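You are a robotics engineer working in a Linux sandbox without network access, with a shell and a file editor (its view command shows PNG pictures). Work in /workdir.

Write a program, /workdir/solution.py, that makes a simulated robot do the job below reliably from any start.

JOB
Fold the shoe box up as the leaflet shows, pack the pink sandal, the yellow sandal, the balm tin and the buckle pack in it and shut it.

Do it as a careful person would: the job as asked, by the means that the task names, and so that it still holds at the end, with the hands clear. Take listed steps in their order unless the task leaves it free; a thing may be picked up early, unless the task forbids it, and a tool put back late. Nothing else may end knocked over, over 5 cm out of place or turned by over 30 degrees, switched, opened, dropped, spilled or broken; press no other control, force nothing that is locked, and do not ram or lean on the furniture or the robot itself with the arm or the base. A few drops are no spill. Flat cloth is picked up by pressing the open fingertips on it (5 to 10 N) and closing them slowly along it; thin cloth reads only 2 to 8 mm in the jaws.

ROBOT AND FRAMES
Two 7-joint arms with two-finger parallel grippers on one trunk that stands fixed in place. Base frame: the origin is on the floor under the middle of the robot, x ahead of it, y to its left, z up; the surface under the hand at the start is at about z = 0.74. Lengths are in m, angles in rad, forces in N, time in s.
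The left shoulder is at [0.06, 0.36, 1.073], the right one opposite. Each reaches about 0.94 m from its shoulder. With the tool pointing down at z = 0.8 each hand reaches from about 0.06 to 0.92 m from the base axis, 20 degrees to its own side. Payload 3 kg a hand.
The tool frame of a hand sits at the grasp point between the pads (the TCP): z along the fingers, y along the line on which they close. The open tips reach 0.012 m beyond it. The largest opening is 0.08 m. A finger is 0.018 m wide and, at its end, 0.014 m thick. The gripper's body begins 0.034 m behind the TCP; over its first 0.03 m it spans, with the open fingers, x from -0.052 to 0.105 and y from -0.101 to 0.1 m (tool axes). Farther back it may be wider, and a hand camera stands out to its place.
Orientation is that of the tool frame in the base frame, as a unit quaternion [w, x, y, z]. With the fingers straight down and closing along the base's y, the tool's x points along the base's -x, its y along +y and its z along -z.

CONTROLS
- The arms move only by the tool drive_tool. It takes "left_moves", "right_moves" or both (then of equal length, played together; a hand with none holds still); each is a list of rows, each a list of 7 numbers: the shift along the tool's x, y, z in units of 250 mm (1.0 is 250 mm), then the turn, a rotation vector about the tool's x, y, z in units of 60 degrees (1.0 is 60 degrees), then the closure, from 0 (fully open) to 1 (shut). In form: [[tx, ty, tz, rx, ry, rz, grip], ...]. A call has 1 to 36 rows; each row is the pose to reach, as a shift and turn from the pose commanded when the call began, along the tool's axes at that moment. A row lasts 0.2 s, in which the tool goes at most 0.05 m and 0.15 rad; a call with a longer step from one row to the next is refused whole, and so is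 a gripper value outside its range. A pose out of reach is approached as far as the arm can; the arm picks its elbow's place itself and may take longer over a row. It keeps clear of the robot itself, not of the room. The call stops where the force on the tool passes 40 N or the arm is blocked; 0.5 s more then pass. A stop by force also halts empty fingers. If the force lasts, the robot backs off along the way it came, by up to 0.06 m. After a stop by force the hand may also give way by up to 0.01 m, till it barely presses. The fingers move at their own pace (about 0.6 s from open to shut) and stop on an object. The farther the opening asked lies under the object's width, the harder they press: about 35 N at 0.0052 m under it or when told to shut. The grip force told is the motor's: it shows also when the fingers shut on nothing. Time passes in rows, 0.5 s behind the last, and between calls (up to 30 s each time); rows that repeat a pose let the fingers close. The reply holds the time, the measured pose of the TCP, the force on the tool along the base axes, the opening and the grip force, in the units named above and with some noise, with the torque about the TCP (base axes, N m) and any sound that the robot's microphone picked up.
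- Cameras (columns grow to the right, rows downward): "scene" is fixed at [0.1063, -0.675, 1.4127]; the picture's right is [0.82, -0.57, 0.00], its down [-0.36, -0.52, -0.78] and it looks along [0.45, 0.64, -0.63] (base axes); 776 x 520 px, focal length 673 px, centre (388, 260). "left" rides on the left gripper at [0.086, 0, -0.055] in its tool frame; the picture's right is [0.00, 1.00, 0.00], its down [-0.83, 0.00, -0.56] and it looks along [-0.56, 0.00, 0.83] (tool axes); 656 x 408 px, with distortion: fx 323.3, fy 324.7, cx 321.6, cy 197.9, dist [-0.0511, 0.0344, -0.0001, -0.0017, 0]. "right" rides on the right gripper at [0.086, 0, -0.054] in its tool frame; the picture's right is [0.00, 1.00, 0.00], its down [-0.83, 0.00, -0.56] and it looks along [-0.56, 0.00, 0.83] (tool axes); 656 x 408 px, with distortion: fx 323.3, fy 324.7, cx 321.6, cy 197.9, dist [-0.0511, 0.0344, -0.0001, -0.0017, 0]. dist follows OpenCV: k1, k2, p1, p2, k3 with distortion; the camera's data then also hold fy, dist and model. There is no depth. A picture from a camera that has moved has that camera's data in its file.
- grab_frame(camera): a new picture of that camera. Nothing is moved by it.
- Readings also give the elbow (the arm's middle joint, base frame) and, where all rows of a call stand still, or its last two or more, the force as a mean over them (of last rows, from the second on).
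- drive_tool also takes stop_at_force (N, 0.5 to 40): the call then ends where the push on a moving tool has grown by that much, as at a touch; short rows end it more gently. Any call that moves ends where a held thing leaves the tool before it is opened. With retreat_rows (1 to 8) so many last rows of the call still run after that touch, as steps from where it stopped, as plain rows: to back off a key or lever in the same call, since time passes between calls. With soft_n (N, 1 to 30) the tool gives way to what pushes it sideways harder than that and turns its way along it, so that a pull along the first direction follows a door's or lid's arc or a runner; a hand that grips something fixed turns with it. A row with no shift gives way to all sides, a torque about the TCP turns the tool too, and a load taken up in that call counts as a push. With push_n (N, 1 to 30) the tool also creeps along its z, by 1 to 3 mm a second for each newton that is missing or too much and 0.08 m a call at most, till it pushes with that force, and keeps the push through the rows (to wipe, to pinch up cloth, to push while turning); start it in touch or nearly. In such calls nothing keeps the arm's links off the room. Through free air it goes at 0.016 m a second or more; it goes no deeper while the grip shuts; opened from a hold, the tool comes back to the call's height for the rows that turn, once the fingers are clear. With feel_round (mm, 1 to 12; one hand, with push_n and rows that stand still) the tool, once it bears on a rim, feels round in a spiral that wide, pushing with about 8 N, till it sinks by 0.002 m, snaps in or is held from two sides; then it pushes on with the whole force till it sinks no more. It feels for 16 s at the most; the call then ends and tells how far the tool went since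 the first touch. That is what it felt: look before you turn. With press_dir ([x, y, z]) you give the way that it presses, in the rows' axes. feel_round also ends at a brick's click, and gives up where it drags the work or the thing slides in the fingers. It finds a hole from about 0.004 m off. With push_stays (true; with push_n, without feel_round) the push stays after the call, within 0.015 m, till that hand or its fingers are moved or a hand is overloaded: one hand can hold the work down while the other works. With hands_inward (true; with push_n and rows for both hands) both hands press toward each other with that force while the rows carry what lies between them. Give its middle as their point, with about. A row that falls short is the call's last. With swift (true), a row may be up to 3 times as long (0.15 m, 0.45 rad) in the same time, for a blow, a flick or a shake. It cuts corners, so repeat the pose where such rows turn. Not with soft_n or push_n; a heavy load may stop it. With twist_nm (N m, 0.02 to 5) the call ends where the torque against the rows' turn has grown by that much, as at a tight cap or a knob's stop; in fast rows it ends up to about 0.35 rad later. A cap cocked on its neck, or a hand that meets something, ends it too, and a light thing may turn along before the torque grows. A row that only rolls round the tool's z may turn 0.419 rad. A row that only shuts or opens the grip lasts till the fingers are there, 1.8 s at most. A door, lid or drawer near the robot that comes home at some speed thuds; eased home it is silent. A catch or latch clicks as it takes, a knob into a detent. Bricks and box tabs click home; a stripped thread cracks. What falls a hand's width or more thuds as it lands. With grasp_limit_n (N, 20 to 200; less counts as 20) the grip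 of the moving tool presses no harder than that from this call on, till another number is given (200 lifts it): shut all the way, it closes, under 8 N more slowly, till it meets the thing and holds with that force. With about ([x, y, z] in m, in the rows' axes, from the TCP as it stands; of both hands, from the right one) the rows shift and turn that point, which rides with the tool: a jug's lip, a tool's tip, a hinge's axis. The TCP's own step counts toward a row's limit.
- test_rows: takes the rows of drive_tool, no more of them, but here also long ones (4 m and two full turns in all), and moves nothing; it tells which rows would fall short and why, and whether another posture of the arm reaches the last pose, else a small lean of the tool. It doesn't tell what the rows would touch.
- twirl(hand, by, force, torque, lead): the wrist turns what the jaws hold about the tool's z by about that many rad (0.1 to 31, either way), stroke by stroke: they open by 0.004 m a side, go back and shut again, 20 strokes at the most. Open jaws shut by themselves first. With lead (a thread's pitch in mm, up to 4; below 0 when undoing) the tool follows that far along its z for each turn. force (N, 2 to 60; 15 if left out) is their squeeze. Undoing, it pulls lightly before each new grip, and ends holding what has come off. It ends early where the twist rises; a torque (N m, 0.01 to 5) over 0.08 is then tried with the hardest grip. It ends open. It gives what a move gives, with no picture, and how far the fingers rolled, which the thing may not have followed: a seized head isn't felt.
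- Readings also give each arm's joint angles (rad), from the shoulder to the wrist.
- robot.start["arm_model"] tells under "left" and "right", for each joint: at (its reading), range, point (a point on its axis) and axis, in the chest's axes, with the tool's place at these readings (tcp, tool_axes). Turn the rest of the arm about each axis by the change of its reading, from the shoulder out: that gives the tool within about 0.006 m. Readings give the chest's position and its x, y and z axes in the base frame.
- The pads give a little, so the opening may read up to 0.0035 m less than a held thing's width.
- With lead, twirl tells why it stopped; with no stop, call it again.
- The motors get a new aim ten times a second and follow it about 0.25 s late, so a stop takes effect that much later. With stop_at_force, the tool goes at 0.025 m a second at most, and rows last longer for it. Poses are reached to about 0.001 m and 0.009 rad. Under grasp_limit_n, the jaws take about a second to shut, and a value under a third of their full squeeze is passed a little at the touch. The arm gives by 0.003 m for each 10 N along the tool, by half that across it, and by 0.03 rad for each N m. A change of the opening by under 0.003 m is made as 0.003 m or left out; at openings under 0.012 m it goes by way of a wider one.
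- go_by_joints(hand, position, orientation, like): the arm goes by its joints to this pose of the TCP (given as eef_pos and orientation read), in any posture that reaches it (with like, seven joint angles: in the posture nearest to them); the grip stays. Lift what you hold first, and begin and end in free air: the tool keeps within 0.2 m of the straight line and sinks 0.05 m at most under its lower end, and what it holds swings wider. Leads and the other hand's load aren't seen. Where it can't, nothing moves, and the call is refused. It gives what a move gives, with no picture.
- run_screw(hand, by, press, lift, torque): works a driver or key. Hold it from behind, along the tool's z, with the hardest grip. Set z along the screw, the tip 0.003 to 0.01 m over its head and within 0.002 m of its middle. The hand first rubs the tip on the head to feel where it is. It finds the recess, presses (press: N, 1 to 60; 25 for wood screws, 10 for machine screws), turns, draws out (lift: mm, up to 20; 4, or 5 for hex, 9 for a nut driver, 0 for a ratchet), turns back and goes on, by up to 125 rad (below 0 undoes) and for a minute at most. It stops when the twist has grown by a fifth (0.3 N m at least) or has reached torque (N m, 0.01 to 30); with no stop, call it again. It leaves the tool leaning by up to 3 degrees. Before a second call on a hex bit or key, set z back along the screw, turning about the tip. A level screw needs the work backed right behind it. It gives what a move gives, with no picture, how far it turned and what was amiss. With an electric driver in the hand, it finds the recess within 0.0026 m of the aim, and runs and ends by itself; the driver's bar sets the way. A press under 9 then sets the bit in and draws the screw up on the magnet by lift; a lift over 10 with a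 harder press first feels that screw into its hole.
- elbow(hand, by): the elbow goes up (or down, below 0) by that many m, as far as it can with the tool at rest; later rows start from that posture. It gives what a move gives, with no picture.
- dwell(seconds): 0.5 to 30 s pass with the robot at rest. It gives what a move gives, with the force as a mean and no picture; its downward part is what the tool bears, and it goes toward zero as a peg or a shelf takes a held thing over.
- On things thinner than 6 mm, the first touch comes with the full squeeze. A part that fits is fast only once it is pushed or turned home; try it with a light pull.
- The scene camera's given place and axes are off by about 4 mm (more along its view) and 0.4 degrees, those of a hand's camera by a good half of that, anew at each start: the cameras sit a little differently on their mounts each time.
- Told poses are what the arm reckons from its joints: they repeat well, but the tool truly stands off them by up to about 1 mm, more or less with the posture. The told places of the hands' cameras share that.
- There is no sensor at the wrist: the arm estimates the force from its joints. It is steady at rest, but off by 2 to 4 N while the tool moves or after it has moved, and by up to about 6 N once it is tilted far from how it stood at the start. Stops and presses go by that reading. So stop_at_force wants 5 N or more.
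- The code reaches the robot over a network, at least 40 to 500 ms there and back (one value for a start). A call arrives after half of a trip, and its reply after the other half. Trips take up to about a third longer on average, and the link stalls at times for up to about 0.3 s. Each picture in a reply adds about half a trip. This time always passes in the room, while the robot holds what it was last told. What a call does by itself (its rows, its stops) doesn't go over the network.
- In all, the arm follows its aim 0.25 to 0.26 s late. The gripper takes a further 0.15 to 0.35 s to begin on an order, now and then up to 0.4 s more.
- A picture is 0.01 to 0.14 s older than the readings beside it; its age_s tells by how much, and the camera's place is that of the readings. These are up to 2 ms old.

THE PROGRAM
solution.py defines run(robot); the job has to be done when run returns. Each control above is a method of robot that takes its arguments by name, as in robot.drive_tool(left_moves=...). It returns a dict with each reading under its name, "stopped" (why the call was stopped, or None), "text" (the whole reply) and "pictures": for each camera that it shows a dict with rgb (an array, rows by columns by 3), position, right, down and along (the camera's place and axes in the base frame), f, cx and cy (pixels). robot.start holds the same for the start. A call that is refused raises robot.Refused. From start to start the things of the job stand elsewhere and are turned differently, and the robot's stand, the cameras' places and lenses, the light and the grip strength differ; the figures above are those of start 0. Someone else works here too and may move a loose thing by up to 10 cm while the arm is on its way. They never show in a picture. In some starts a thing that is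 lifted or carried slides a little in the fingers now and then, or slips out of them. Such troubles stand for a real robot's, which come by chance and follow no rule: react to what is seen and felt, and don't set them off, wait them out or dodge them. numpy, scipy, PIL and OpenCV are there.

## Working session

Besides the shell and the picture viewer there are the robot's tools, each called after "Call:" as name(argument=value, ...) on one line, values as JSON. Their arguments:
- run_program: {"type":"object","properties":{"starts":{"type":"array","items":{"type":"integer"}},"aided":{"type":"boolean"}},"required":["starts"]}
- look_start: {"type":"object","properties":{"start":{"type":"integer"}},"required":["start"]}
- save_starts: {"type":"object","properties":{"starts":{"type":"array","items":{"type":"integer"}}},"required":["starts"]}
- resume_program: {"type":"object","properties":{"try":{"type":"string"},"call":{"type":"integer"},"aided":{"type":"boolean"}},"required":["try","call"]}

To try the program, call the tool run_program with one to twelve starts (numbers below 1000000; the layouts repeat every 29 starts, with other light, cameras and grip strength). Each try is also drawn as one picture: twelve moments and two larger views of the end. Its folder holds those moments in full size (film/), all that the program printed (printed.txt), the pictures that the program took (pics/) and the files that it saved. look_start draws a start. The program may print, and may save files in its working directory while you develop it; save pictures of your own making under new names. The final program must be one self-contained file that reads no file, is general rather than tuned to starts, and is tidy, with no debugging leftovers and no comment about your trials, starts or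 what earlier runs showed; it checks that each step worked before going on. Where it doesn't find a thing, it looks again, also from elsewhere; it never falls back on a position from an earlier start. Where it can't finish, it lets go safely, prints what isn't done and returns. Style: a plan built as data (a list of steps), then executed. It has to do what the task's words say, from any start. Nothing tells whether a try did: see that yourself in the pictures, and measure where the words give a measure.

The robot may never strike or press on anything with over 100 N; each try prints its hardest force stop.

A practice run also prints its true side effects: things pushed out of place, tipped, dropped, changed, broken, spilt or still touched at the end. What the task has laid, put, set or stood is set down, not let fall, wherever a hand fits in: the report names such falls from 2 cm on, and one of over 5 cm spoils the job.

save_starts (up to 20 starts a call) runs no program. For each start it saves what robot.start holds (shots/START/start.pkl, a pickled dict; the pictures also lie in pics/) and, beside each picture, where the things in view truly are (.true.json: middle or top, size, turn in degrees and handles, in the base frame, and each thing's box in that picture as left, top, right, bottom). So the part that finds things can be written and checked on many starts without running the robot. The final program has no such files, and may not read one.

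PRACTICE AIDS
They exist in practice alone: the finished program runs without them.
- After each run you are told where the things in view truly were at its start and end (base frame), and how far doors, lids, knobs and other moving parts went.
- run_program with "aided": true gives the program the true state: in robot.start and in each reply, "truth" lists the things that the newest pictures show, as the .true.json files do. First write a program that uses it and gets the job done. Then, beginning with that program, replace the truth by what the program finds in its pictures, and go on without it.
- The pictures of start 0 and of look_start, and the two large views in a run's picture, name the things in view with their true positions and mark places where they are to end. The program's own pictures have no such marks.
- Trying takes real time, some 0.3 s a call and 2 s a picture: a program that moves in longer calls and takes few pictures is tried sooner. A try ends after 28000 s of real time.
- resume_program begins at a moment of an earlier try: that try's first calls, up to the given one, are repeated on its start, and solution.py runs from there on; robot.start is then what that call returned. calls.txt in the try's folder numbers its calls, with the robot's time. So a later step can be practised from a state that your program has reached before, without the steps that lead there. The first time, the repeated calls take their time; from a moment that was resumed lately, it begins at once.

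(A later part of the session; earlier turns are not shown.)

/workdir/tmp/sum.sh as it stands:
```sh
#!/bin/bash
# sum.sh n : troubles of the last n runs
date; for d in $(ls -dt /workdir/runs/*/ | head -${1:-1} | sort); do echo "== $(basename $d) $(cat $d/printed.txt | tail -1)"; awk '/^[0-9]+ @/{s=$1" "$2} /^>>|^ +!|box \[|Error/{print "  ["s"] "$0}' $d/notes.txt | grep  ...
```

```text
truly, parts that move: shoe box right lid wing turns from 90 (shut) to 0 (open) degrees: 0 at the start, 0 to 161.4 on the way, 96.2 at the end; shoe box lid flap turns from 90 (shut) to 0 (open) degrees: 0 at the start, 0 to 90.6 on the way, 49.3 at the end; shoe box lid turns from 90 (shut) to 0 (open) degrees: 0 at the start, -0.4 to 23.6 on the way, 8.8 at the end; shoe box inner wall turns from 90 (shut) to 0 (open) degrees: -0 at the start, -0 to 110 on the way, 98 at the end; shoe box wall top turns from 90 (shut) to 0 (open) degrees: -0 at the start, -0.1 to 97.5 on the way, 81 at the end; shoe box front wall turns from 90 (shut) to 0 (open) degrees: -0 at the start, -0 to 90.5 on the way, 89.5 at the end; shoe box back wall turns from 90 (shut) to 0 (open) degrees: -0 at the start, -10.8 to 43 on the way, 41 at the end; shoe box right back ear turns from 90 (shut) to 0 (open) degrees: 0 at the start, -65.6 to 150.3 on the way, 88.6 at the end
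FAILED in step 23, 6 troubles, 1208s real

start 52: the program ran to its end; ended at 1326 s after 615 calls; force stops 0; side effects: none; picture: runs/090_start52/film.png
truly, at the start (base frame, m): shoe box middle [0.534, 0.152, 0.741], turned 145.0 degrees; pink sandal middle [0.732, 0.387, 0.76], turned 10.0 degrees; shoe box inside top [0.533, 0.151, 0.743], turned 145.0 degrees; yellow sandal middle [0.699, -0.351, 0.76], turned -111.0 degrees; balm tin middle [0.434, 0.438, 0.75], turned -72.0 degrees; buckle pack middle [0.457, -0.274, 0.751], turned -132.0 degrees; shoe box right front ear middle [0.489, 0.315, 0.741], turned to -0.0 degrees (shut 90.0, open 0.0); shoe box right side middle [0.427, 0.228, 0.741], turned to 0.0 degrees (shut 90.0, open 0.0); shoe box wall top middle [0.611, 0.261, 0.741], turned to -0.0 degrees (shut 90.0, open 0.0); shoe box front wall middle [0.595, 0.239, 0.741], turned to -0.0 degrees (shut 90.0, open 0.0); shoe box inner wall middle [0.627, 0.284, 0.741], turned to -0.0 degrees (shut 90.0, open 0.0); shoe box left lid wing middle [0.511, -0.09, 0.741], turned to 0.0 degrees (shut 90.0, open 0.0); shoe box left back ear middle [0.579, -0.01, 0.741], turned to 0.0 degrees (shut 90.0, open 0.0); shoe box right back ear middle [0.366, 0.141, 0.741], turned to 0.0 degrees (shut 90.0, open 0.0); shoe box lid middle [0.414, -0.017, 0.741], turned to -0.0 degrees (shut 90.0, open 0.0); shoe box lid flap middle [0.358, -0.096, 0.741], turned to 0.0 degrees (shut 90.0, open 0.0)
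truly, at the end (base frame, m): shoe box wall top middle [0.586, 0.157, 0.791], turned to 81.9 degrees (shut 90.0, open 0.0); shoe box front wall middle [0.586, 0.16, 0.766], turned to 89.5 degrees (shut 90.0, open 0.0); shoe box inner wall middle [0.587, 0.153, 0.767], turned to 97.2 degrees (shut 90.0, open 0.0); shoe box lid middle [0.591, 0.072, 0.787], turned to 94.8 degrees (shut 90.0, open 0.0); shoe box left lid wing middle [0.69, 0.079, 0.768], turned to 99.0 degrees (shut 90.0, open 0.0); shoe box right lid wing middle [0.491, 0.069, 0.768], turned to 97.2 degrees (shut 90.0, open 0.0); shoe box right side middle [0.485, 0.073, 0.766], turned to 91.4 degrees (shut 90.0, open 0.0); shoe box left side middle [0.696, 0.084, 0.766], turned to 91.4 degrees (shut 90.0, open 0.0); shoe box back wall middle [0.595, -0.004, 0.766], turned to 87.6 degrees (shut 90.0, open 0.0); box leaflet middle [0.894, 0.102, 0.873], turned -88.0 degrees; lock pin middle [0.585, -0.515, 0.774], turned -90.0 degrees; guide pin middle [0.627, -0.515, 0.782], turned -90.0 degrees; lock pin middle [0.539, -0.515, 0.774], turned -90.0 degrees; pouring bush middle [0.493, -0.515, 0.779], turned -90.0 degrees; air vent middle [0.419, -0.515, 0.776], turned -90.0 degrees
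truly, parts that move: shoe box right front ear turns from 90 (shut) to 0 (open) degrees: -0 at the start, -53.2 to 141.8 on the way, 89.6 at the end; shoe box right side turns from 90 (shut) to 0 (open) degrees: 0 at the start, 0 to 154.7 on the way, 91.4 at the end; shoe box wall top turns from 90 (shut) to 0 (open) degrees: -0 at the start, -0.1 to 98.7 on the way, 81.9 at the end; shoe box front wall turns from 90 (shut) to 0 (open) degrees: -0 at the start, -0 to 90.5 on the way, 89.5 at the end; shoe box inner wall turns from 90 (shut) to 0 (open) degrees: -0 at the start, -0 to 108.1 on the way, 97.2 at the end; shoe box left lid wing turns from 90 (shut) to 0 (open) degrees: 0 at the start, 0 to 166.3 on the way, 99 at the end; shoe box left back ear turns from 90 (shut) to 0 (open) degrees: 0 at the start, -51.7 to 150.2 on the way, 89.5 at the end; shoe box right back ear turns from 90 (shut) to 0 (open) degrees: 0 at the start, -53.6 to 151.6 on the way, 89.5 at the end
solution.py:117: RuntimeWarning: overflow encountered in multiply
  return cv2.distanceTransform((mask == 0).astype(np.uint8), cv2.DIST_L2, 5) * self.cell
END in step 26, 3 troubles, 1529s real

start 53: the program ran to its end; ended at 1108 s after 547 calls; force stops 1, the hardest at 40 N; side effects: none; picture: runs/090_start53/film.png
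truly, at the start (base frame, m): shoe box middle [0.469, 0.176, 0.741], turned 175.0 degrees; pink sandal middle [0.39, 0.435, 0.76], turned 29.0 degrees; shoe box inside top [0.469, 0.174, 0.743], turned 175.0 degrees; yellow sandal middle [0.378, -0.353, 0.76], turned -130.0 degrees; balm tin middle [0.712, 0.419, 0.75], turned 132.0 degrees; buckle pack middle [0.533, -0.259, 0.751], turned -9.0 degrees; shoe box inner wall middle [0.483, 0.337, 0.741], turned to -0.0 degrees (shut 90.0, open 0.0); shoe box right front ear middle [0.348, 0.295, 0.741], turned to -0.0 degrees (shut 90.0, open 0.0); shoe box wall top middle [0.481, 0.31, 0.741], turned to -0.0 degrees (shut 90.0, open 0.0); shoe box front wall middle [0.478, 0.282, 0.741], turned to -0.0 degrees (shut 90.0, open 0.0); shoe box right side middle [0.338, 0.188, 0.741], turned to 0.0 degrees (shut 90.0, open 0.0); shoe box lid middle [0.451, -0.03, 0.741], turned to 0.0 degrees (shut 90.0, open 0.0); shoe box left front ear middle [0.609, 0.272, 0.741], turned to -0.0 degrees (shut 90.0, open 0.0); shoe box lid flap middle [0.443, -0.127, 0.741], turned to 0.0 degrees (shut 90.0, open 0.0); shoe box right lid wing middle [0.33, -0.023, 0.741], turned to 0.0 degrees (shut 90.0, open 0.0); shoe box back wall middle [0.46, 0.07, 0.741], turned to -0.0 degrees (shut 90.0, open 0.0)
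truly, at the end (base frame, m): shoe box wall top middle [0.439, 0.16, 0.791], turned to 82.3 degrees (shut 90.0, open 0.0); shoe box front wall middle [0.439, 0.164, 0.766], turned to 89.5 degrees (shut 90.0, open 0.0); shoe box inner wall middle [0.44, 0.157, 0.767], turned to 96.8 degrees (shut 90.0, open 0.0); shoe box lid flap middle [0.44, 0.152, 0.768], turned to 86.5 degrees (shut 90.0, open 0.0); shoe box lid middle [0.449, 0.075, 0.79], turned to 93.2 degrees (shut 90.0, open 0.0); shoe box left lid wing middle [0.547, 0.089, 0.771], turned to 98.8 degrees (shut 90.0, open 0.0); shoe box right lid wing middle [0.35, 0.067, 0.771], turned to 98.9 degrees (shut 90.0, open 0.0); shoe box left side middle [0.553, 0.094, 0.766], turned to 91.4 degrees (shut 90.0, open 0.0); shoe box right side middle [0.343, 0.071, 0.766], turned to 91.5 degrees (shut 90.0, open 0.0); shoe box back wall middle [0.457, 0.0, 0.766], turned to 87.5 degrees (shut 90.0, open 0.0); box leaflet middle [0.758, -0.015, 0.873], turned -87.0 degrees; lock pin middle [0.485, -0.515, 0.774], turned -90.0 degrees; lock pin middle [0.439, -0.515, 0.774], turned -90.0 degrees; guide pin middle [0.527, -0.515, 0.782], turned -90.0 degrees; guide pin middle [0.567, -0.515, 0.782], turned -90.0 degrees; pouring bush middle [0.393, -0.515, 0.779], turned -90.0 degrees
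truly, parts that move: shoe box inner wall turns from 90 (shut) to 0 (open) degrees: -0 at the start, -0 to 109.1 on the way, 96.8 at the end; shoe box right front ear turns from 90 (shut) to 0 (open) degrees: -0 at the start, -69 to 138.8 on the way, 89.6 at the end; shoe box wall top turns from 90 (shut) to 0 (open) degrees: -0 at the start, -0 to 97.7 on the way, 82.3 at the end; shoe box front wall turns from 90 (shut) to 0 (open) degrees: -0 at the start, -0.6 to 90.5 on the way, 89.5 at the end; shoe box right side turns from 90 (shut) to 0 (open) degrees: 0 at the start, 0 to 159.4 on the way, 91.5 at the end; shoe box lid turns from 90 (shut) to 0 (open) degrees: 0 at the start, -0.5 to 93.2 on the way, 93.2 at the end; shoe box left front ear turns from 90 (shut) to 0 (open) degrees: -0 at the start, -59.8 to 138.6 on the way, 89.6 at the end; shoe box lid flap turns from 90 (shut) to 0 (open) degrees: 0 at the start, 0 to 110.5 on the way, 86.5 at the end
solution.py:117: RuntimeWarning: overflow encountered in multiply
  return cv2.distanceTransform((mask == 0).astype(np.uint8), cv2.DIST_L2, 5) * self.cell
END in step 26, 0 troubles, 1295s real

start 54: the program ran to its end; ended at 1291 s after 587 calls; force stops 1, the hardest at 40 N; side effects: none; picture: runs/090_start54/film.png
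truly, at the start (base frame, m): shoe box middle [0.461, 0.002, 0.741], turned -165.0 degrees; pink sandal middle [0.465, 0.371, 0.76], turned 157.0 degrees; shoe box inside top [0.462, 0.0, 0.743], turned -165.0 degrees; yellow sandal middle [0.465, -0.405, 0.76], turned 47.0 degrees; balm tin middle [0.572, 0.229, 0.75], turned 165.0 degrees; buckle pack middle [0.607, -0.365, 0.751], turned 103.0 degrees; shoe box left front ear middle [0.559, 0.141, 0.741], turned to -0.0 degrees (shut 90.0, open 0.0); shoe box inner wall middle [0.419, 0.158, 0.741], turned to -0.0 degrees (shut 90.0, open 0.0); shoe box wall top middle [0.426, 0.131, 0.741], turned to -0.0 degrees (shut 90.0, open 0.0); shoe box lid middle [0.516, -0.198, 0.741], turned to 0.0 degrees (shut 90.0, open 0.0); shoe box front wall middle [0.433, 0.105, 0.741], turned to -0.0 degrees (shut 90.0, open 0.0); shoe box right lid wing middle [0.401, -0.233, 0.741], turned to 0.0 degrees (shut 90.0, open 0.0); shoe box lid flap middle [0.542, -0.291, 0.741], turned to 0.0 degrees (shut 90.0, open 0.0); shoe box back wall middle [0.49, -0.1, 0.741], turned to -0.0 degrees (shut 90.0, open 0.0); shoe box left side middle [0.588, 0.037, 0.741], turned to 0.0 degrees (shut 90.0, open 0.0); shoe box right back ear middle [0.363, -0.135, 0.741], turned to 0.0 degrees (shut 90.0, open 0.0)
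truly, at the end (base frame, m): shoe box middle [0.505, 0.076, 0.741], turned 180.0 degrees; shoe box inside top [0.505, 0.074, 0.743], turned 180.0 degrees; shoe box wall top middle [0.506, 0.155, 0.791], turned to 80.4 degrees (shut 90.0, open 0.0); shoe box front wall middle [0.506, 0.158, 0.766], turned to 89.5 degrees (shut 90.0, open 0.0); shoe box inner wall middle [0.506, 0.151, 0.768], turned to 98.7 degrees (shut 90.0, open 0.0); shoe box lid middle [0.505, 0.069, 0.787], turned to 94.9 degrees (shut 90.0, open 0.0); shoe box left lid wing middle [0.605, 0.071, 0.768], turned to 98.6 degrees (shut 90.0, open 0.0); shoe box right lid wing middle [0.406, 0.072, 0.768], turned to 98.3 degrees (shut 90.0, open 0.0); shoe box left side middle [0.611, 0.076, 0.766], turned to 91.4 degrees (shut 90.0, open 0.0); shoe box right side middle [0.4, 0.076, 0.766], turned to 91.5 degrees (shut 90.0, open 0.0); shoe box back wall middle [0.505, -0.007, 0.766], turned to 87.6 degrees (shut 90.0, open 0.0); box leaflet middle [0.821, 0.039, 0.873], turned -96.0 degrees
truly, parts that move: shoe box left front ear turns from 90 (shut) to 0 (open) degrees: -0 at the start, -60.6 to 138.9 on the way, 89.6 at the end; shoe box inner wall turns from 90 (shut) to 0 (open) degrees: -0 at the start, -0 to 110.3 on the way, 98.7 at the end; shoe box wall top turns from 90 (shut) to 0 (open) degrees: -0 at the start, -0.1 to 97.4 on the way, 80.4 at the end; shoe box lid turns from 90 (shut) to 0 (open) degrees: 0 at the start, -0.2 to 94.9 on the way, 94.9 at the end; shoe box front wall turns from 90 (shut) to 0 (open) degrees: -0 at the start, -0.1 to 90.5 on the way, 89.5 at the end; shoe box right lid wing turns from 90 (shut) to 0 (open) degrees: 0 at the start, 0 to 165.3 on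 the way, 98.3 at the end; shoe box lid flap turns from 90 (shut) to 0 (open) degrees: 0 at the start, 0 to 98.2 on the way, 84.9 at the end; shoe box back wall turns from 90 (shut) to 0 (open) degrees: -0 at the start, -6.7 to 90.6 on the way, 87.6 at the end
solution.py:117: RuntimeWarning: overflow encountered in multiply
  return cv2.distanceTransform((mask == 0).astype(np.uint8), cv2.DIST_L2, 5) * self.cell
END in step 26, 0 troubles, 1441s real

start 56: the program ran to its end; ended at 1329 s after 601 calls; force stops 1, the hardest at 40 N; side effects: yellow sandal was let fall 3 cm into its place; picture: runs/090_start56/film.png
truly, at the start (base frame, m): shoe box middle [0.646, 0.015, 0.741], turned 143.0 degrees; pink sandal middle [0.52, 0.363, 0.76], turned 106.0 degrees; shoe box inside top [0.645, 0.013, 0.743], turned 143.0 degrees; yellow sandal middle [0.549, -0.391, 0.76], turned -172.0 degrees; balm tin middle [0.659, 0.323, 0.75], turned -150.0 degrees; buckle pack middle [0.847, -0.217, 0.751], turned 47.0 degrees; shoe box lid flap middle [0.463, -0.228, 0.741], turned to 0.0 degrees (shut 90.0, open 0.0); shoe box lid middle [0.521, -0.151, 0.741], turned to -0.0 degrees (shut 90.0, open 0.0); shoe box right front ear middle [0.606, 0.179, 0.741], turned to -0.0 degrees (shut 90.0, open 0.0); shoe box left lid wing middle [0.616, -0.226, 0.741], turned to 0.0 degrees (shut 90.0, open 0.0); shoe box right side middle [0.542, 0.094, 0.741], turned to 0.0 degrees (shut 90.0, open 0.0); shoe box right lid wing middle [0.423, -0.081, 0.741], turned to 0.0 degrees (shut 90.0, open 0.0); shoe box back wall middle [0.582, -0.07, 0.741], turned to -0.0 degrees (shut 90.0, open 0.0); shoe box right back ear middle [0.478, 0.009, 0.741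], turned to 0.0 degrees (shut 90.0, open 0.0); shoe box left back ear middle [0.687, -0.149, 0.741], turned to 0.0 degrees (shut 90.0, open 0.0); shoe box front wall middle [0.71, 0.099, 0.741], turned to -0.0 degrees (shut 90.0, open 0.0)
truly, at the end (base frame, m): shoe box wall top middle [0.636, 0.148, 0.791], turned to 80.1 degrees (shut 90.0, open 0.0); shoe box front wall middle [0.636, 0.151, 0.766], turned to 89.5 degrees (shut 90.0, open 0.0); shoe box inner wall middle [0.637, 0.144, 0.768], turned to 99.0 degrees (shut 90.0, open 0.0); shoe box lid flap middle [0.637, 0.14, 0.765], turned to 85.4 degrees (shut 90.0, open 0.0); shoe box lid middle [0.643, 0.063, 0.788], turned to 94.4 degrees (shut 90.0, open 0.0); shoe box left lid wing middle [0.742, 0.073, 0.769], turned to 99.6 degrees (shut 90.0, open 0.0); shoe box right lid wing middle [0.544, 0.057, 0.769], turned to 97.5 degrees (shut 90.0, open 0.0); shoe box right side middle [0.537, 0.061, 0.766], turned to 91.5 degrees (shut 90.0, open 0.0); shoe box left side middle [0.749, 0.078, 0.766], turned to 89.9 degrees (shut 90.0, open 0.0); shoe box back wall middle [0.649, -0.013, 0.766], turned to 87.6 degrees (shut 90.0, open 0.0); box leaflet middle [0.967, 0.101, 0.873], turned -77.0 degrees
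truly, parts that move: shoe box lid flap turns from 90 (shut) to 0 (open) degrees: 0 at the start, 0 to 107.3 on the way, 85.4 at the end; shoe box lid turns from 90 (shut) to 0 (open) degrees: -0 at the start, -0.2 to 94.4 on the way, 94.4 at the end; shoe box right front ear turns from 90 (shut) to 0 (open) degrees: -0 at the start, -61.7 to 143 on the way, 89.6 at the end; shoe box left lid wing turns from 90 (shut) to 0 (open) degrees: 0 at the start, 0 to 167.8 on the way, 99.6 at the end; shoe box right side turns from 90 (shut) to 0 (open) degrees: 0 at the start, 0 to 157.2 on the way, 91.5 at the end; shoe box right lid wing turns from 90 (shut) to 0 (open) degrees: 0 at the start, 0 to 163.9 on the way, 97.5 at the end; shoe box back wall turns from 90 (shut) to 0 (open) degrees: -0 at the start, -5.3 to 90.5 on the way, 87.6 at the end; shoe box right back ear turns from 90 (shut) to 0 (open) degrees: 0 at the start, -62.1 to 152.1 on the way, 89.5 at the end
solution.py:117: RuntimeWarning: overflow encountered in multiply
  return cv2.distanceTransform((mask == 0).astype(np.uint8), cv2.DIST_L2, 5) * self.cell
END in step 26, 1 troubles, 1577s real

start 57: the program ran to its end; ended at 1194 s after 619 calls; force stops 0; side effects: bx sandal yellow was dropped, not set down; yellow sandal was let fall 7 cm into its place; picture: runs/090_start57/film.png
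truly, at the start (base frame, m): shoe box middle [0.478, 0.096, 0.741], turned 154.0 degrees; pink sandal middle [0.556, 0.397, 0.76], turned 15.0 degrees; shoe box inside top [0.477, 0.095, 0.743], turned 154.0 degrees; yellow sandal middle [0.399, -0.361, 0.76], turned -99.0 degrees; balm tin middle [0.416, 0.346, 0.75], turned -73.0 degrees; buckle pack middle [0.704, -0.319, 0.751], turned 120.0 degrees; shoe box left back ear middle [0.55, -0.056, 0.741], turned to 0.0 degrees (shut 90.0, open 0.0); shoe box left lid wing middle [0.496, -0.146, 0.741], turned to 0.0 degrees (shut 90.0, open 0.0); shoe box left side middle [0.596, 0.04, 0.741], turned to 0.0 degrees (shut 90.0, open 0.0); box leaflet middle [0.856, -0.011, 0.873], turned -92.0 degrees; shoe box lid middle [0.388, -0.091, 0.741], turned to -0.0 degrees (shut 90.0, open 0.0); shoe box back wall middle [0.432, 0.0, 0.741], turned to -0.0 degrees (shut 90.0, open 0.0); shoe box inner wall middle [0.547, 0.242, 0.741], turned to -0.0 degrees (shut 90.0, open 0.0); shoe box wall top middle [0.536, 0.217, 0.741], turned to -0.0 degrees (shut 90.0, open 0.0); shoe box front wall middle [0.524, 0.192, 0.741], turned to -0.0 degrees (shut 90.0, open 0.0); shoe box right front ear middle [0.406, 0.25, 0.741], turned to -0.0 degrees (shut 90.0, open 0.0)
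truly, at the end (base frame, m): shoe box middle [0.504, 0.077, 0.741], turned -177.0 degrees; pink sandal middle [0.554, 0.072, 0.763], turned -88.0 degrees; yellow sandal middle [0.458, -0.494, 0.76], turned -118.0 degrees; balm tin middle [0.416, 0.346, 0.75], turned -73.0 degrees; buckle pack middle [0.704, -0.319, 0.751], turned 120.0 degrees; shoe box lid flap middle [0.513, -0.128, 0.917], turned to 51.3 degrees (shut 90.0, open 0.0); shoe box lid middle [0.511, -0.087, 0.836], turned to 9.6 degrees (shut 90.0, open 0.0); shoe box wall top middle [0.5, 0.155, 0.791], turned to 80.4 degrees (shut 90.0, open 0.0); shoe box left lid wing middle [0.61, -0.069, 0.85], turned to 98.6 degrees (shut 90.0, open 0.0); shoe box right lid wing middle [0.411, -0.078, 0.85], turned to 98.6 degrees (shut 90.0, open 0.0); shoe box front wall middle [0.5, 0.158, 0.766], turned to 89.5 degrees (shut 90.0, open 0.0); shoe box inner wall middle [0.5, 0.151, 0.768], turned to 98.7 degrees (shut 90.0, open 0.0); shoe box back wall middle [0.508, -0.023, 0.758], turned to 43.2 degrees (shut 90.0, open 0.0); shoe box right side middle [0.398, 0.072, 0.766], turned to 91.5 degrees (shut 90.0, open 0.0); shoe box left side middle [0.61, 0.082, 0.766], turned to 91.3 degrees (shut 90.0, open 0.0); shoe box left back ear middle [0.586, 0.001, 0.765], turned to 88.3 degrees (shut 90.0, open 0.0)
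truly, parts that move: shoe box left back ear turns from 90 (shut) to 0 (open) degrees: 0 at the start, -51.3 to 150.2 on the way, 88.3 at the end; shoe box left lid wing turns from 90 (shut) to 0 (open) degrees: 0 at the start, 0 to 165.1 on the way, 98.6 at the end; shoe box left side turns from 90 (shut) to 0 (open) degrees: 0 at the start, 0 to 154.3 on the way, 91.3 at the end; shoe box lid turns from 90 (shut) to 0 (open) degrees: -0 at the start, -0.2 to 23.6 on the way, 9.6 at the end; shoe box back wall turns from 90 (shut) to 0 (open) degrees: -0 at the start, -5.8 to 43.3 on the way, 43.2 at the end; shoe box inner wall turns from 90 (shut) to 0 (open) degrees: -0 at the start, -0 to 109.9 on the way, 98.7 at the end; shoe box wall top turns from 90 (shut) to 0 (open) degrees: -0 at the start, -0.1 to 98.2 on the way, 80.4 at the end; shoe box front wall turns from 90 (shut) to 0 (open) degrees: -0 at the start, -0 to 90.5 on the way, 89.5 at the end
solution.py:117: RuntimeWarning: overflow encountered in multiply
  return cv2.distanceTransform((mask == 0).astype(np.uint8), cv2.DIST_L2, 5) * self.cell
FAILED in step 22, 8 troubles, 1312s real

start 26: the program ran to its end; ended at 539 s after 269 calls; force stops 0; side effects: none; picture: runs/090_start26/film.png
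truly, at the start (base frame, m): shoe box middle [0.516, -0.081, 0.741], turned 153.0 degrees; pink sandal middle [0.754, 0.349, 0.76], turned -157.0 degrees; shoe box inside top [0.516, -0.082, 0.743], turned 153.0 degrees; yellow sandal middle [0.561, -0.476, 0.76], turned -147.0 degrees; balm tin middle [0.721, 0.181, 0.75], turned -39.0 degrees; buckle pack middle [0.648, -0.329, 0.751], turned -112.0 degrees; shoe box inner wall middle [0.589, 0.064, 0.741], turned to -0.0 degrees (shut 90.0, open 0.0); shoe box wall top middle [0.577, 0.039, 0.741], turned to -0.0 degrees (shut 90.0, open 0.0); shoe box front wall middle [0.564, 0.014, 0.741], turned to -0.0 degrees (shut 90.0, open 0.0); shoe box right front ear middle [0.448, 0.074, 0.741], turned to -0.0 degrees (shut 90.0, open 0.0); shoe box lid middle [0.423, -0.266, 0.741], turned to -0.0 degrees (shut 90.0, open 0.0); shoe box back wall middle [0.469, -0.176, 0.741], turned to -0.0 degrees (shut 90.0, open 0.0); shoe box left lid wing middle [0.53, -0.323, 0.741], turned to 0.0 degrees (shut 90.0, open 0.0); shoe box lid flap middle [0.38, -0.352, 0.741], turned to 0.0 degrees (shut 90.0, open 0.0); shoe box left back ear middle [0.586, -0.234, 0.741], turned to 0.0 degrees (shut 90.0, open 0.0); shoe box right lid wing middle [0.314, -0.214, 0.741], turned to 0.0 degrees (shut 90.0, open 0.0)
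truly, at the end (base frame, m): shoe box middle [0.54, 0.077, 0.742], turned 178.0 degrees; pink sandal middle [0.754, 0.349, 0.76], turned -157.0 degrees; shoe box inside top [0.54, 0.075, 0.743], turned 178.0 degrees; yellow sandal middle [0.561, -0.476, 0.76], turned -147.0 degrees; balm tin middle [0.76, 0.219, 0.75], turned -9.0 degrees; shoe box inner wall middle [0.545, 0.238, 0.742], turned to -0.0 degrees (shut 90.0, open 0.0); shoe box wall top middle [0.544, 0.211, 0.742], turned to -0.0 degrees (shut 90.0, open 0.0); shoe box lid flap middle [0.53, -0.227, 0.742], turned to 0.1 degrees (shut 90.0, open 0.0); shoe box front wall middle [0.543, 0.183, 0.742], turned to 0.0 degrees (shut 90.0, open 0.0); shoe box lid middle [0.533, -0.13, 0.741], turned to 0.0 degrees (shut 90.0, open 0.0); shoe box left front ear middle [0.618, 0.151, 0.764], turned to 94.0 degrees (shut 90.0, open 0.0); shoe box right front ear middle [0.422, 0.184, 0.767], turned to -32.7 degrees (shut 90.0, open 0.0); shoe box left lid wing middle [0.654, -0.137, 0.742], turned to 0.1 degrees (shut 90.0, open 0.0); shoe box right lid wing middle [0.412, -0.129, 0.742], turned to 0.1 degrees (shut 90.0, open 0.0); shoe box left side middle [0.645, 0.074, 0.766], turned to 94.0 degrees (shut 90.0, open 0.0); shoe box right side middle [0.435, 0.08, 0.766], turned to 93.3 degrees (shut 90.0, open 0.0)
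truly, parts that move: shoe box inner wall turns from 90 (shut) to 0 (open) degrees: -0 at the start, -0 to -0 on the way, -0 at the end; shoe box wall top turns from 90 (shut) to 0 (open) degrees: -0 at the start, -0 to -0 on the way, -0 at the end; shoe box front wall turns from 90 (shut) to 0 (open) degrees: -0 at the start, -0 to -0 on the way, 0 at the end; shoe box right front ear turns from 90 (shut) to 0 (open) degrees: -0 at the start, -63.5 to -0 on the way, -32.7 at the end; shoe box lid turns from 90 (shut) to 0 (open) degrees: -0 at the start, -0 to 0.1 on the way, 0 at the end; shoe box back wall turns from 90 (shut) to 0 (open) degrees: -0 at the start, -0 to 1.1 on the way, -0 at the end; shoe box left lid wing turns from 90 (shut) to 0 (open) degrees: 0 at the start, 0 to 0.1 on the way, 0.1 at the end; shoe box lid flap turns from 90 (shut) to 0 (open) degrees: 0 at the start, 0 to 0.1 on the way, 0.1 at the end
solution.py:117: RuntimeWarning: overflow encountered in multiply
  return cv2.distanceTransform((mask == 0).astype(np.uint8), cv2.DIST_L2, 5) * self.cell
FAILED in step 7, 6 troubles, 553s real

start 38: the program ran to its end; ended at 925 s after 472 calls; force stops 0; side effects: none; picture: runs/090_start38/film.png
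truly, at the start (base frame, m): shoe box middle [0.53, 0.037, 0.742], turned -172.0 degrees; pink sandal middle [0.432, 0.278, 0.76], turned 83.0 degrees; shoe box inside top [0.53, 0.035, 0.743], turned -172.0 degrees; yellow sandal middle [0.364, -0.37, 0.76], turned -143.0 degrees; balm tin middle [0.409, 0.412, 0.75], turned 54.0 degrees; buckle pack middle [0.462, -0.437, 0.751], turned -94.0 degrees; shoe box inner wall middle [0.509, 0.197, 0.741], turned to 0.0 degrees (shut 90.0, open 0.0); shoe box wall top middle [0.512, 0.17, 0.742], turned to 0.0 degrees (shut 90.0, open 0.0); shoe box front wall middle [0.516, 0.142, 0.742], turned to 0.0 degrees (shut 90.0, open 0.0); shoe box left front ear middle [0.646, 0.16, 0.742], turned to 0.0 degrees (shut 90.0, open 0.0); shoe box lid flap middle [0.57, -0.265, 0.741], turned to 0.0 degrees (shut 90.0, open 0.0); shoe box right front ear middle [0.386, 0.126, 0.742], turned to 0.0 degrees (shut 90.0, open 0.0); shoe box left side middle [0.66, 0.054, 0.742], turned to -0.0 degrees (shut 90.0, open 0.0); shoe box lid middle [0.557, -0.169, 0.741], turned to 0.0 degrees (shut 90.0, open 0.0); shoe box right lid wing middle [0.438, -0.188, 0.741], turned to 0.0 degrees (shut 90.0, open 0.0); box leaflet middle [0.787, 0.036, 0.873], turned -87.0 degrees
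truly, at the end (base frame, m): shoe box middle [0.476, 0.092, 0.742], turned 179.0 degrees; pink sandal middle [0.353, 0.328, 0.76], turned -180.0 degrees; shoe box inside top [0.476, 0.09, 0.743], turned 179.0 degrees; yellow sandal middle [0.364, -0.37, 0.76], turned -143.0 degrees; shoe box inner wall middle [0.477, 0.19, 0.792], turned to 67.6 degrees (shut 90.0, open 0.0); shoe box wall top middle [0.477, 0.211, 0.777], turned to 42.5 degrees (shut 90.0, open 0.0); shoe box front wall middle [0.477, 0.192, 0.758], turned to 41.0 degrees (shut 90.0, open 0.0); shoe box lid flap middle [0.472, -0.212, 0.742], turned to 0.3 degrees (shut 90.0, open 0.0); shoe box lid middle [0.473, -0.116, 0.741], turned to 0.0 degrees (shut 90.0, open 0.0); shoe box left front ear middle [0.553, 0.17, 0.765], turned to 88.3 degrees (shut 90.0, open 0.0); shoe box right front ear middle [0.4, 0.172, 0.765], turned to 88.3 degrees (shut 90.0, open 0.0); shoe box right lid wing middle [0.352, -0.117, 0.742], turned to 0.4 degrees (shut 90.0, open 0.0); shoe box left lid wing middle [0.594, -0.12, 0.742], turned to 0.2 degrees (shut 90.0, open 0.0); shoe box back wall middle [0.474, -0.015, 0.742], turned to -0.0 degrees (shut 90.0, open 0.0); shoe box left side middle [0.582, 0.09, 0.766], turned to 91.8 degrees (shut 90.0, open 0.0); shoe box right side middle [0.37, 0.093, 0.766], turned to 91.9 degrees (shut 90.0, open 0.0)
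truly, parts that move: shoe box inner wall turns from 90 (shut) to 0 (open) degrees: 0 at the start, 0 to 115.2 on the way, 67.6 at the end; shoe box wall top turns from 90 (shut) to 0 (open) degrees: 0 at the start, -0.1 to 81.9 on the way, 42.5 at the end; shoe box front wall turns from 90 (shut) to 0 (open) degrees: 0 at the start, 0 to 90.4 on the way, 41 at the end; shoe box left front ear turns from 90 (shut) to 0 (open) degrees: 0 at the start, -53.8 to 143 on the way, 88.3 at the end; shoe box lid flap turns from 90 (shut) to 0 (open) degrees: 0 at the start, 0 to 0.3 on the way, 0.3 at the end; shoe box right front ear turns from 90 (shut) to 0 (open) degrees: 0 at the start, -68.1 to 142 on the way, 88.3 at the end; shoe box left side turns from 90 (shut) to 0 (open) degrees: -0 at the start, -0 to 155.1 on the way, 91.8 at the end; shoe box lid turns from 90 (shut) to 0 (open) degrees: 0 at the start, -0.1 to 9.1 on the way, 0 at the end
solution.py:117: RuntimeWarning: overflow encountered in multiply
  return cv2.distanceTransform((mask == 0).astype(np.uint8), cv2.DIST_L2, 5) * self.cell
FAILED in step 12, 6 troubles, 1015s real
```

```bash
cd /workdir && tmp/sum.sh 10 175 24 | grep -v peek
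```

```text
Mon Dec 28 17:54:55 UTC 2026
== 090_start26 FAILED in step 7, 6 troubles, 553s real
  [0 @0]    box [516.7 -82.2 -26.9] work [534.  80.   0.] edge 350 margin 14
  [7 @131] >> fold the far front ear in: the far front ear has caught on the floor
  [7 @131] >> fold the far front ear in: the far front ear has caught on the floor
  [7 @131] >> fold the far front ear in: the far front ear has caught on the floor
  [7 @131] >> fold the far front ear in: the far front ear has caught on the floor
  [7 @131] >> fold the far front ear in: the far front ear has caught on the floor
  [7 @131] >> fold the far front ear in: the far front ear has caught on the floor
== 090_start38 FAILED in step 12, 6 troubles, 1015s real
  [0 @0]    box [530.6  35.    7.6] work [470.  80.   0.] edge 250 margin 15
  [12 @208] >> roll the inner wall in till its tabs click: the tabs have not clicked home
  [12 @208] >> roll the inner wall in till its tabs click: the tabs have not clicked home
  [12 @208] >> roll the inner wall in till its tabs click: the tabs have not clicked home
  [12 @208] >> roll the inner wall in till its tabs click: the tabs have not clicked home
  [12 @208] >> roll the inner wall in till its tabs click: the tabs have not clicked home
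  [12 @208] >> roll the inner wall in till its tabs click: the tabs have not clicked home
== 090_start39 END in step 26, 1 troubles, 1375s real
  [0 @0]    box [585.9 102.5 -24.1] work [584.  80.   0.] edge 400 margin 14
  [12 @234]    ! 260 lock_tabs:1288 stopped in row 2 (left hand): the held thing left the tool; the commanded pose is now the measured one
  [18 @373] >> prise up the flap: the flap stays flat
== 090_start49 FAILED in step 24, 7 troubles, 1460s real
  [0 @0]    box [454.4   4.4 -31.8] work [492.  80.   0.] edge 300 margin 12
  [2 @45]    ! 68 square_up:1093 stopped in row 30 (right hand): the force on the tool passed its limit at 40 N (the readings are from after the stop); the commanded pose is n
  [2 @45] >> square the blank up: a finger has met something beside the yellow sandal
  [12 @282]    ! 308 lock_tabs:1288 stopped in row 2 (left hand): the held thing left the tool; the commanded pose is now the measured one
  [23 @548]    ! 553 part_sandals:1676 stopped in row 8 (left hand): the force on the tool passed its limit at 40 N (the readings are from after the stop); the commanded pose 
  [24 @564] >> pack the balm tin: the balm tin has met something on its way down
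  [24 @564] >> pack the balm tin: the balm tin has met something on its way down
  [24 @564] >> pack the balm tin: the balm tin has met something on its way down
  [24 @564] >> pack the balm tin: the balm tin has met something on its way down
  [24 @564] >> pack the balm tin: the balm tin has met something on its way down
  [24 @564] >> pack the balm tin: the balm tin has met something on its way down
== 090_start51 FAILED in step 23, 6 troubles, 1208s real
  [0 @0]    box [606.9  69.6  25.9] work [630.  72.   0.] edge 446 margin 14
  [12 @195]    ! 220 lock_tabs:1288 stopped in row 2 (left hand): the held thing left the tool; the commanded pose is now the measured one
  [12 @195]    ! 221 lock_tabs:1288 stopped in row 3 (left hand): the held thing left the tool; the commanded pose is now the measured one
  [12 @195]    ! 222 lock_tabs:1288 stopped in row 3 (left hand): the held thing left the tool; the commanded pose is now the measured one
  [23 @443]    ! 447 part_sandals:1673 stopped in row 4 (left hand): the force on the tool passed its limit at 40 N (the readings are from after the stop); the commanded pose 
  [23 @443] >> make room between the sandals: stopped in row 4 (left hand): the force on the tool passed its limit at 40 N (the readings are from after the stop); the commande
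  [23 @443]    ! 453 part_sandals:1673 stopped in row 5 (left hand): the force on the tool passed its limit at 48 N (the readings are from after the stop); the commanded pose 
  [23 @443] >> make room between the sandals: stopped in row 5 (left hand): the force on the tool passed its limit at 48 N (the readings are from after the stop); the commande
  [23 @443]    ! 460 part_sandals:1673 stopped in row 5 (left hand): the force on the tool passed its limit at 40 N (the readings are from after the stop); the commanded pose 
  [23 @443] >> make room between the sandals: stopped in row 5 (left hand): the force on the tool passed its limit at 40 N (the readings are from after the stop); the commande
  [23 @443]    ! 467 part_sandals:1673 stopped in row 5 (left hand): the force on the tool passed its limit at 45 N (the readings are from after the stop); the commanded pose 
  [23 @443] >> make room between the sandals: stopped in row 5 (left hand): the force on the tool passed its limit at 45 N (the readings are from after the stop); the commande
  [23 @443]    ! 473 part_sandals:1673 stopped in row 5 (left hand): the force on the tool passed its limit at 55 N (the readings are from after the stop); the commanded pose 
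  [23 @443] >> make room between the sandals: stopped in row 5 (left hand): the force on the tool passed its limit at 55 N (the readings are from after the stop); the commande
  [23 @443]    ! 479 part_sandals:1673 stopped in row 5 (left hand): the force on the tool passed its limit at 42 N (the readings are from after the stop); the commanded pose 
  [23 @443] >> make room between the sandals: stopped in row 5 (left hand): the force on the tool passed its limit at 42 N (the readings are from after the stop); the commande
== 090_start52 END in step 26, 3 troubles, 1529s real
  [0 @0]    box [532.2 151.4 -35.4] work [576.  80.   4.] edge 348 margin 20
  [12 @220]    ! 246 lock_tabs:1288 stopped in row 2 (left hand): the held thing left the tool; the commanded pose is now the measured one
  [18 @357] >> prise up the flap: the flap stays flat
  [24 @510] >> pack the balm tin: the balm tin is not in the jaws
  [25 @543]    ! 554 set_down:1575 stopped in row 6 (right hand): the held thing left the tool; the commanded pose is now the measured one
  [25 @543] >> pack the buckle pack: the buckle pack has slipped out of the jaws
== 090_start53 END in step 26, 0 troubles, 1295s real
  [0 @0]    box [468.9 176.3  -4.9] work [440.  80.   6.] edge 248 margin 12
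  [12 @211]    ! 237 lock_tabs:1288 stopped in row 2 (left hand): the held thing left the tool; the commanded pose is now the measured one
  [25 @491]    ! 504 set_down:1580 stopped in row 1 (right hand): the force on the tool passed its limit at 40 N (the readings are from after the stop); the commanded pose is 
== 090_start54 END in step 26, 0 troubles, 1441s real
  [0 @0]    box [461.6   1.1  15.4] work [500.  80.   0.] edge 300 margin 18
  [3 @78]    ! 90 lift_edge:1141 stopped in row 3 (right hand): the force on the tool passed its limit at 40 N (the readings are from after the stop); the commanded pose is no
== 090_start56 END in step 26, 1 troubles, 1577s real
  [0 @0]    box [645.   13.7 -37. ] work [632.  80.   2.] edge 448 margin 12
  [4 @67]    ! 75 lift_edge:1137 stopped in row 12 (right hand): the force on the tool passed its limit at 40 N (the readings are from after the stop); the commanded pose is n
  [18 @361] >> prise up the flap: the flap stays flat
== 090_start57 FAILED in step 22, 8 troubles, 1312s real
  [0 @0]    box [476.8  96.6 -25.5] work [498.  80.   0.] edge 298 margin 30
  [1 @10] >> make room for folding: the yellow sandal is not found
  [12 @251]    ! 277 lock_tabs:1288 stopped in row 2 (left hand): the held thing left the tool; the commanded pose is now the measured one
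  [12 @251]    ! 278 lock_tabs:1288 stopped in row 2 (left hand): the held thing left the tool; the commanded pose is now the measured one
  [21 @460]    ! 470 set_down:1575 stopped in row 5 (left hand): the held thing left the tool; the commanded pose is now the measured one
  [21 @460] >> pack the pink sandal: the pink sandal has slipped out of the jaws
  [22 @494] >> pack the yellow sandal: the yellow sandal is not found
  [22 @494] >> pack the yellow sandal: the yellow sandal is not found
  [22 @494] >> pack the yellow sandal: the yellow sandal is not found
  [22 @494] >> pack the yellow sandal: the yellow sandal is not found
  [22 @494] >> pack the yellow sandal: the yellow sandal is not found
  [22 @494] >> pack the yellow sandal: the yellow sandal is not found
```

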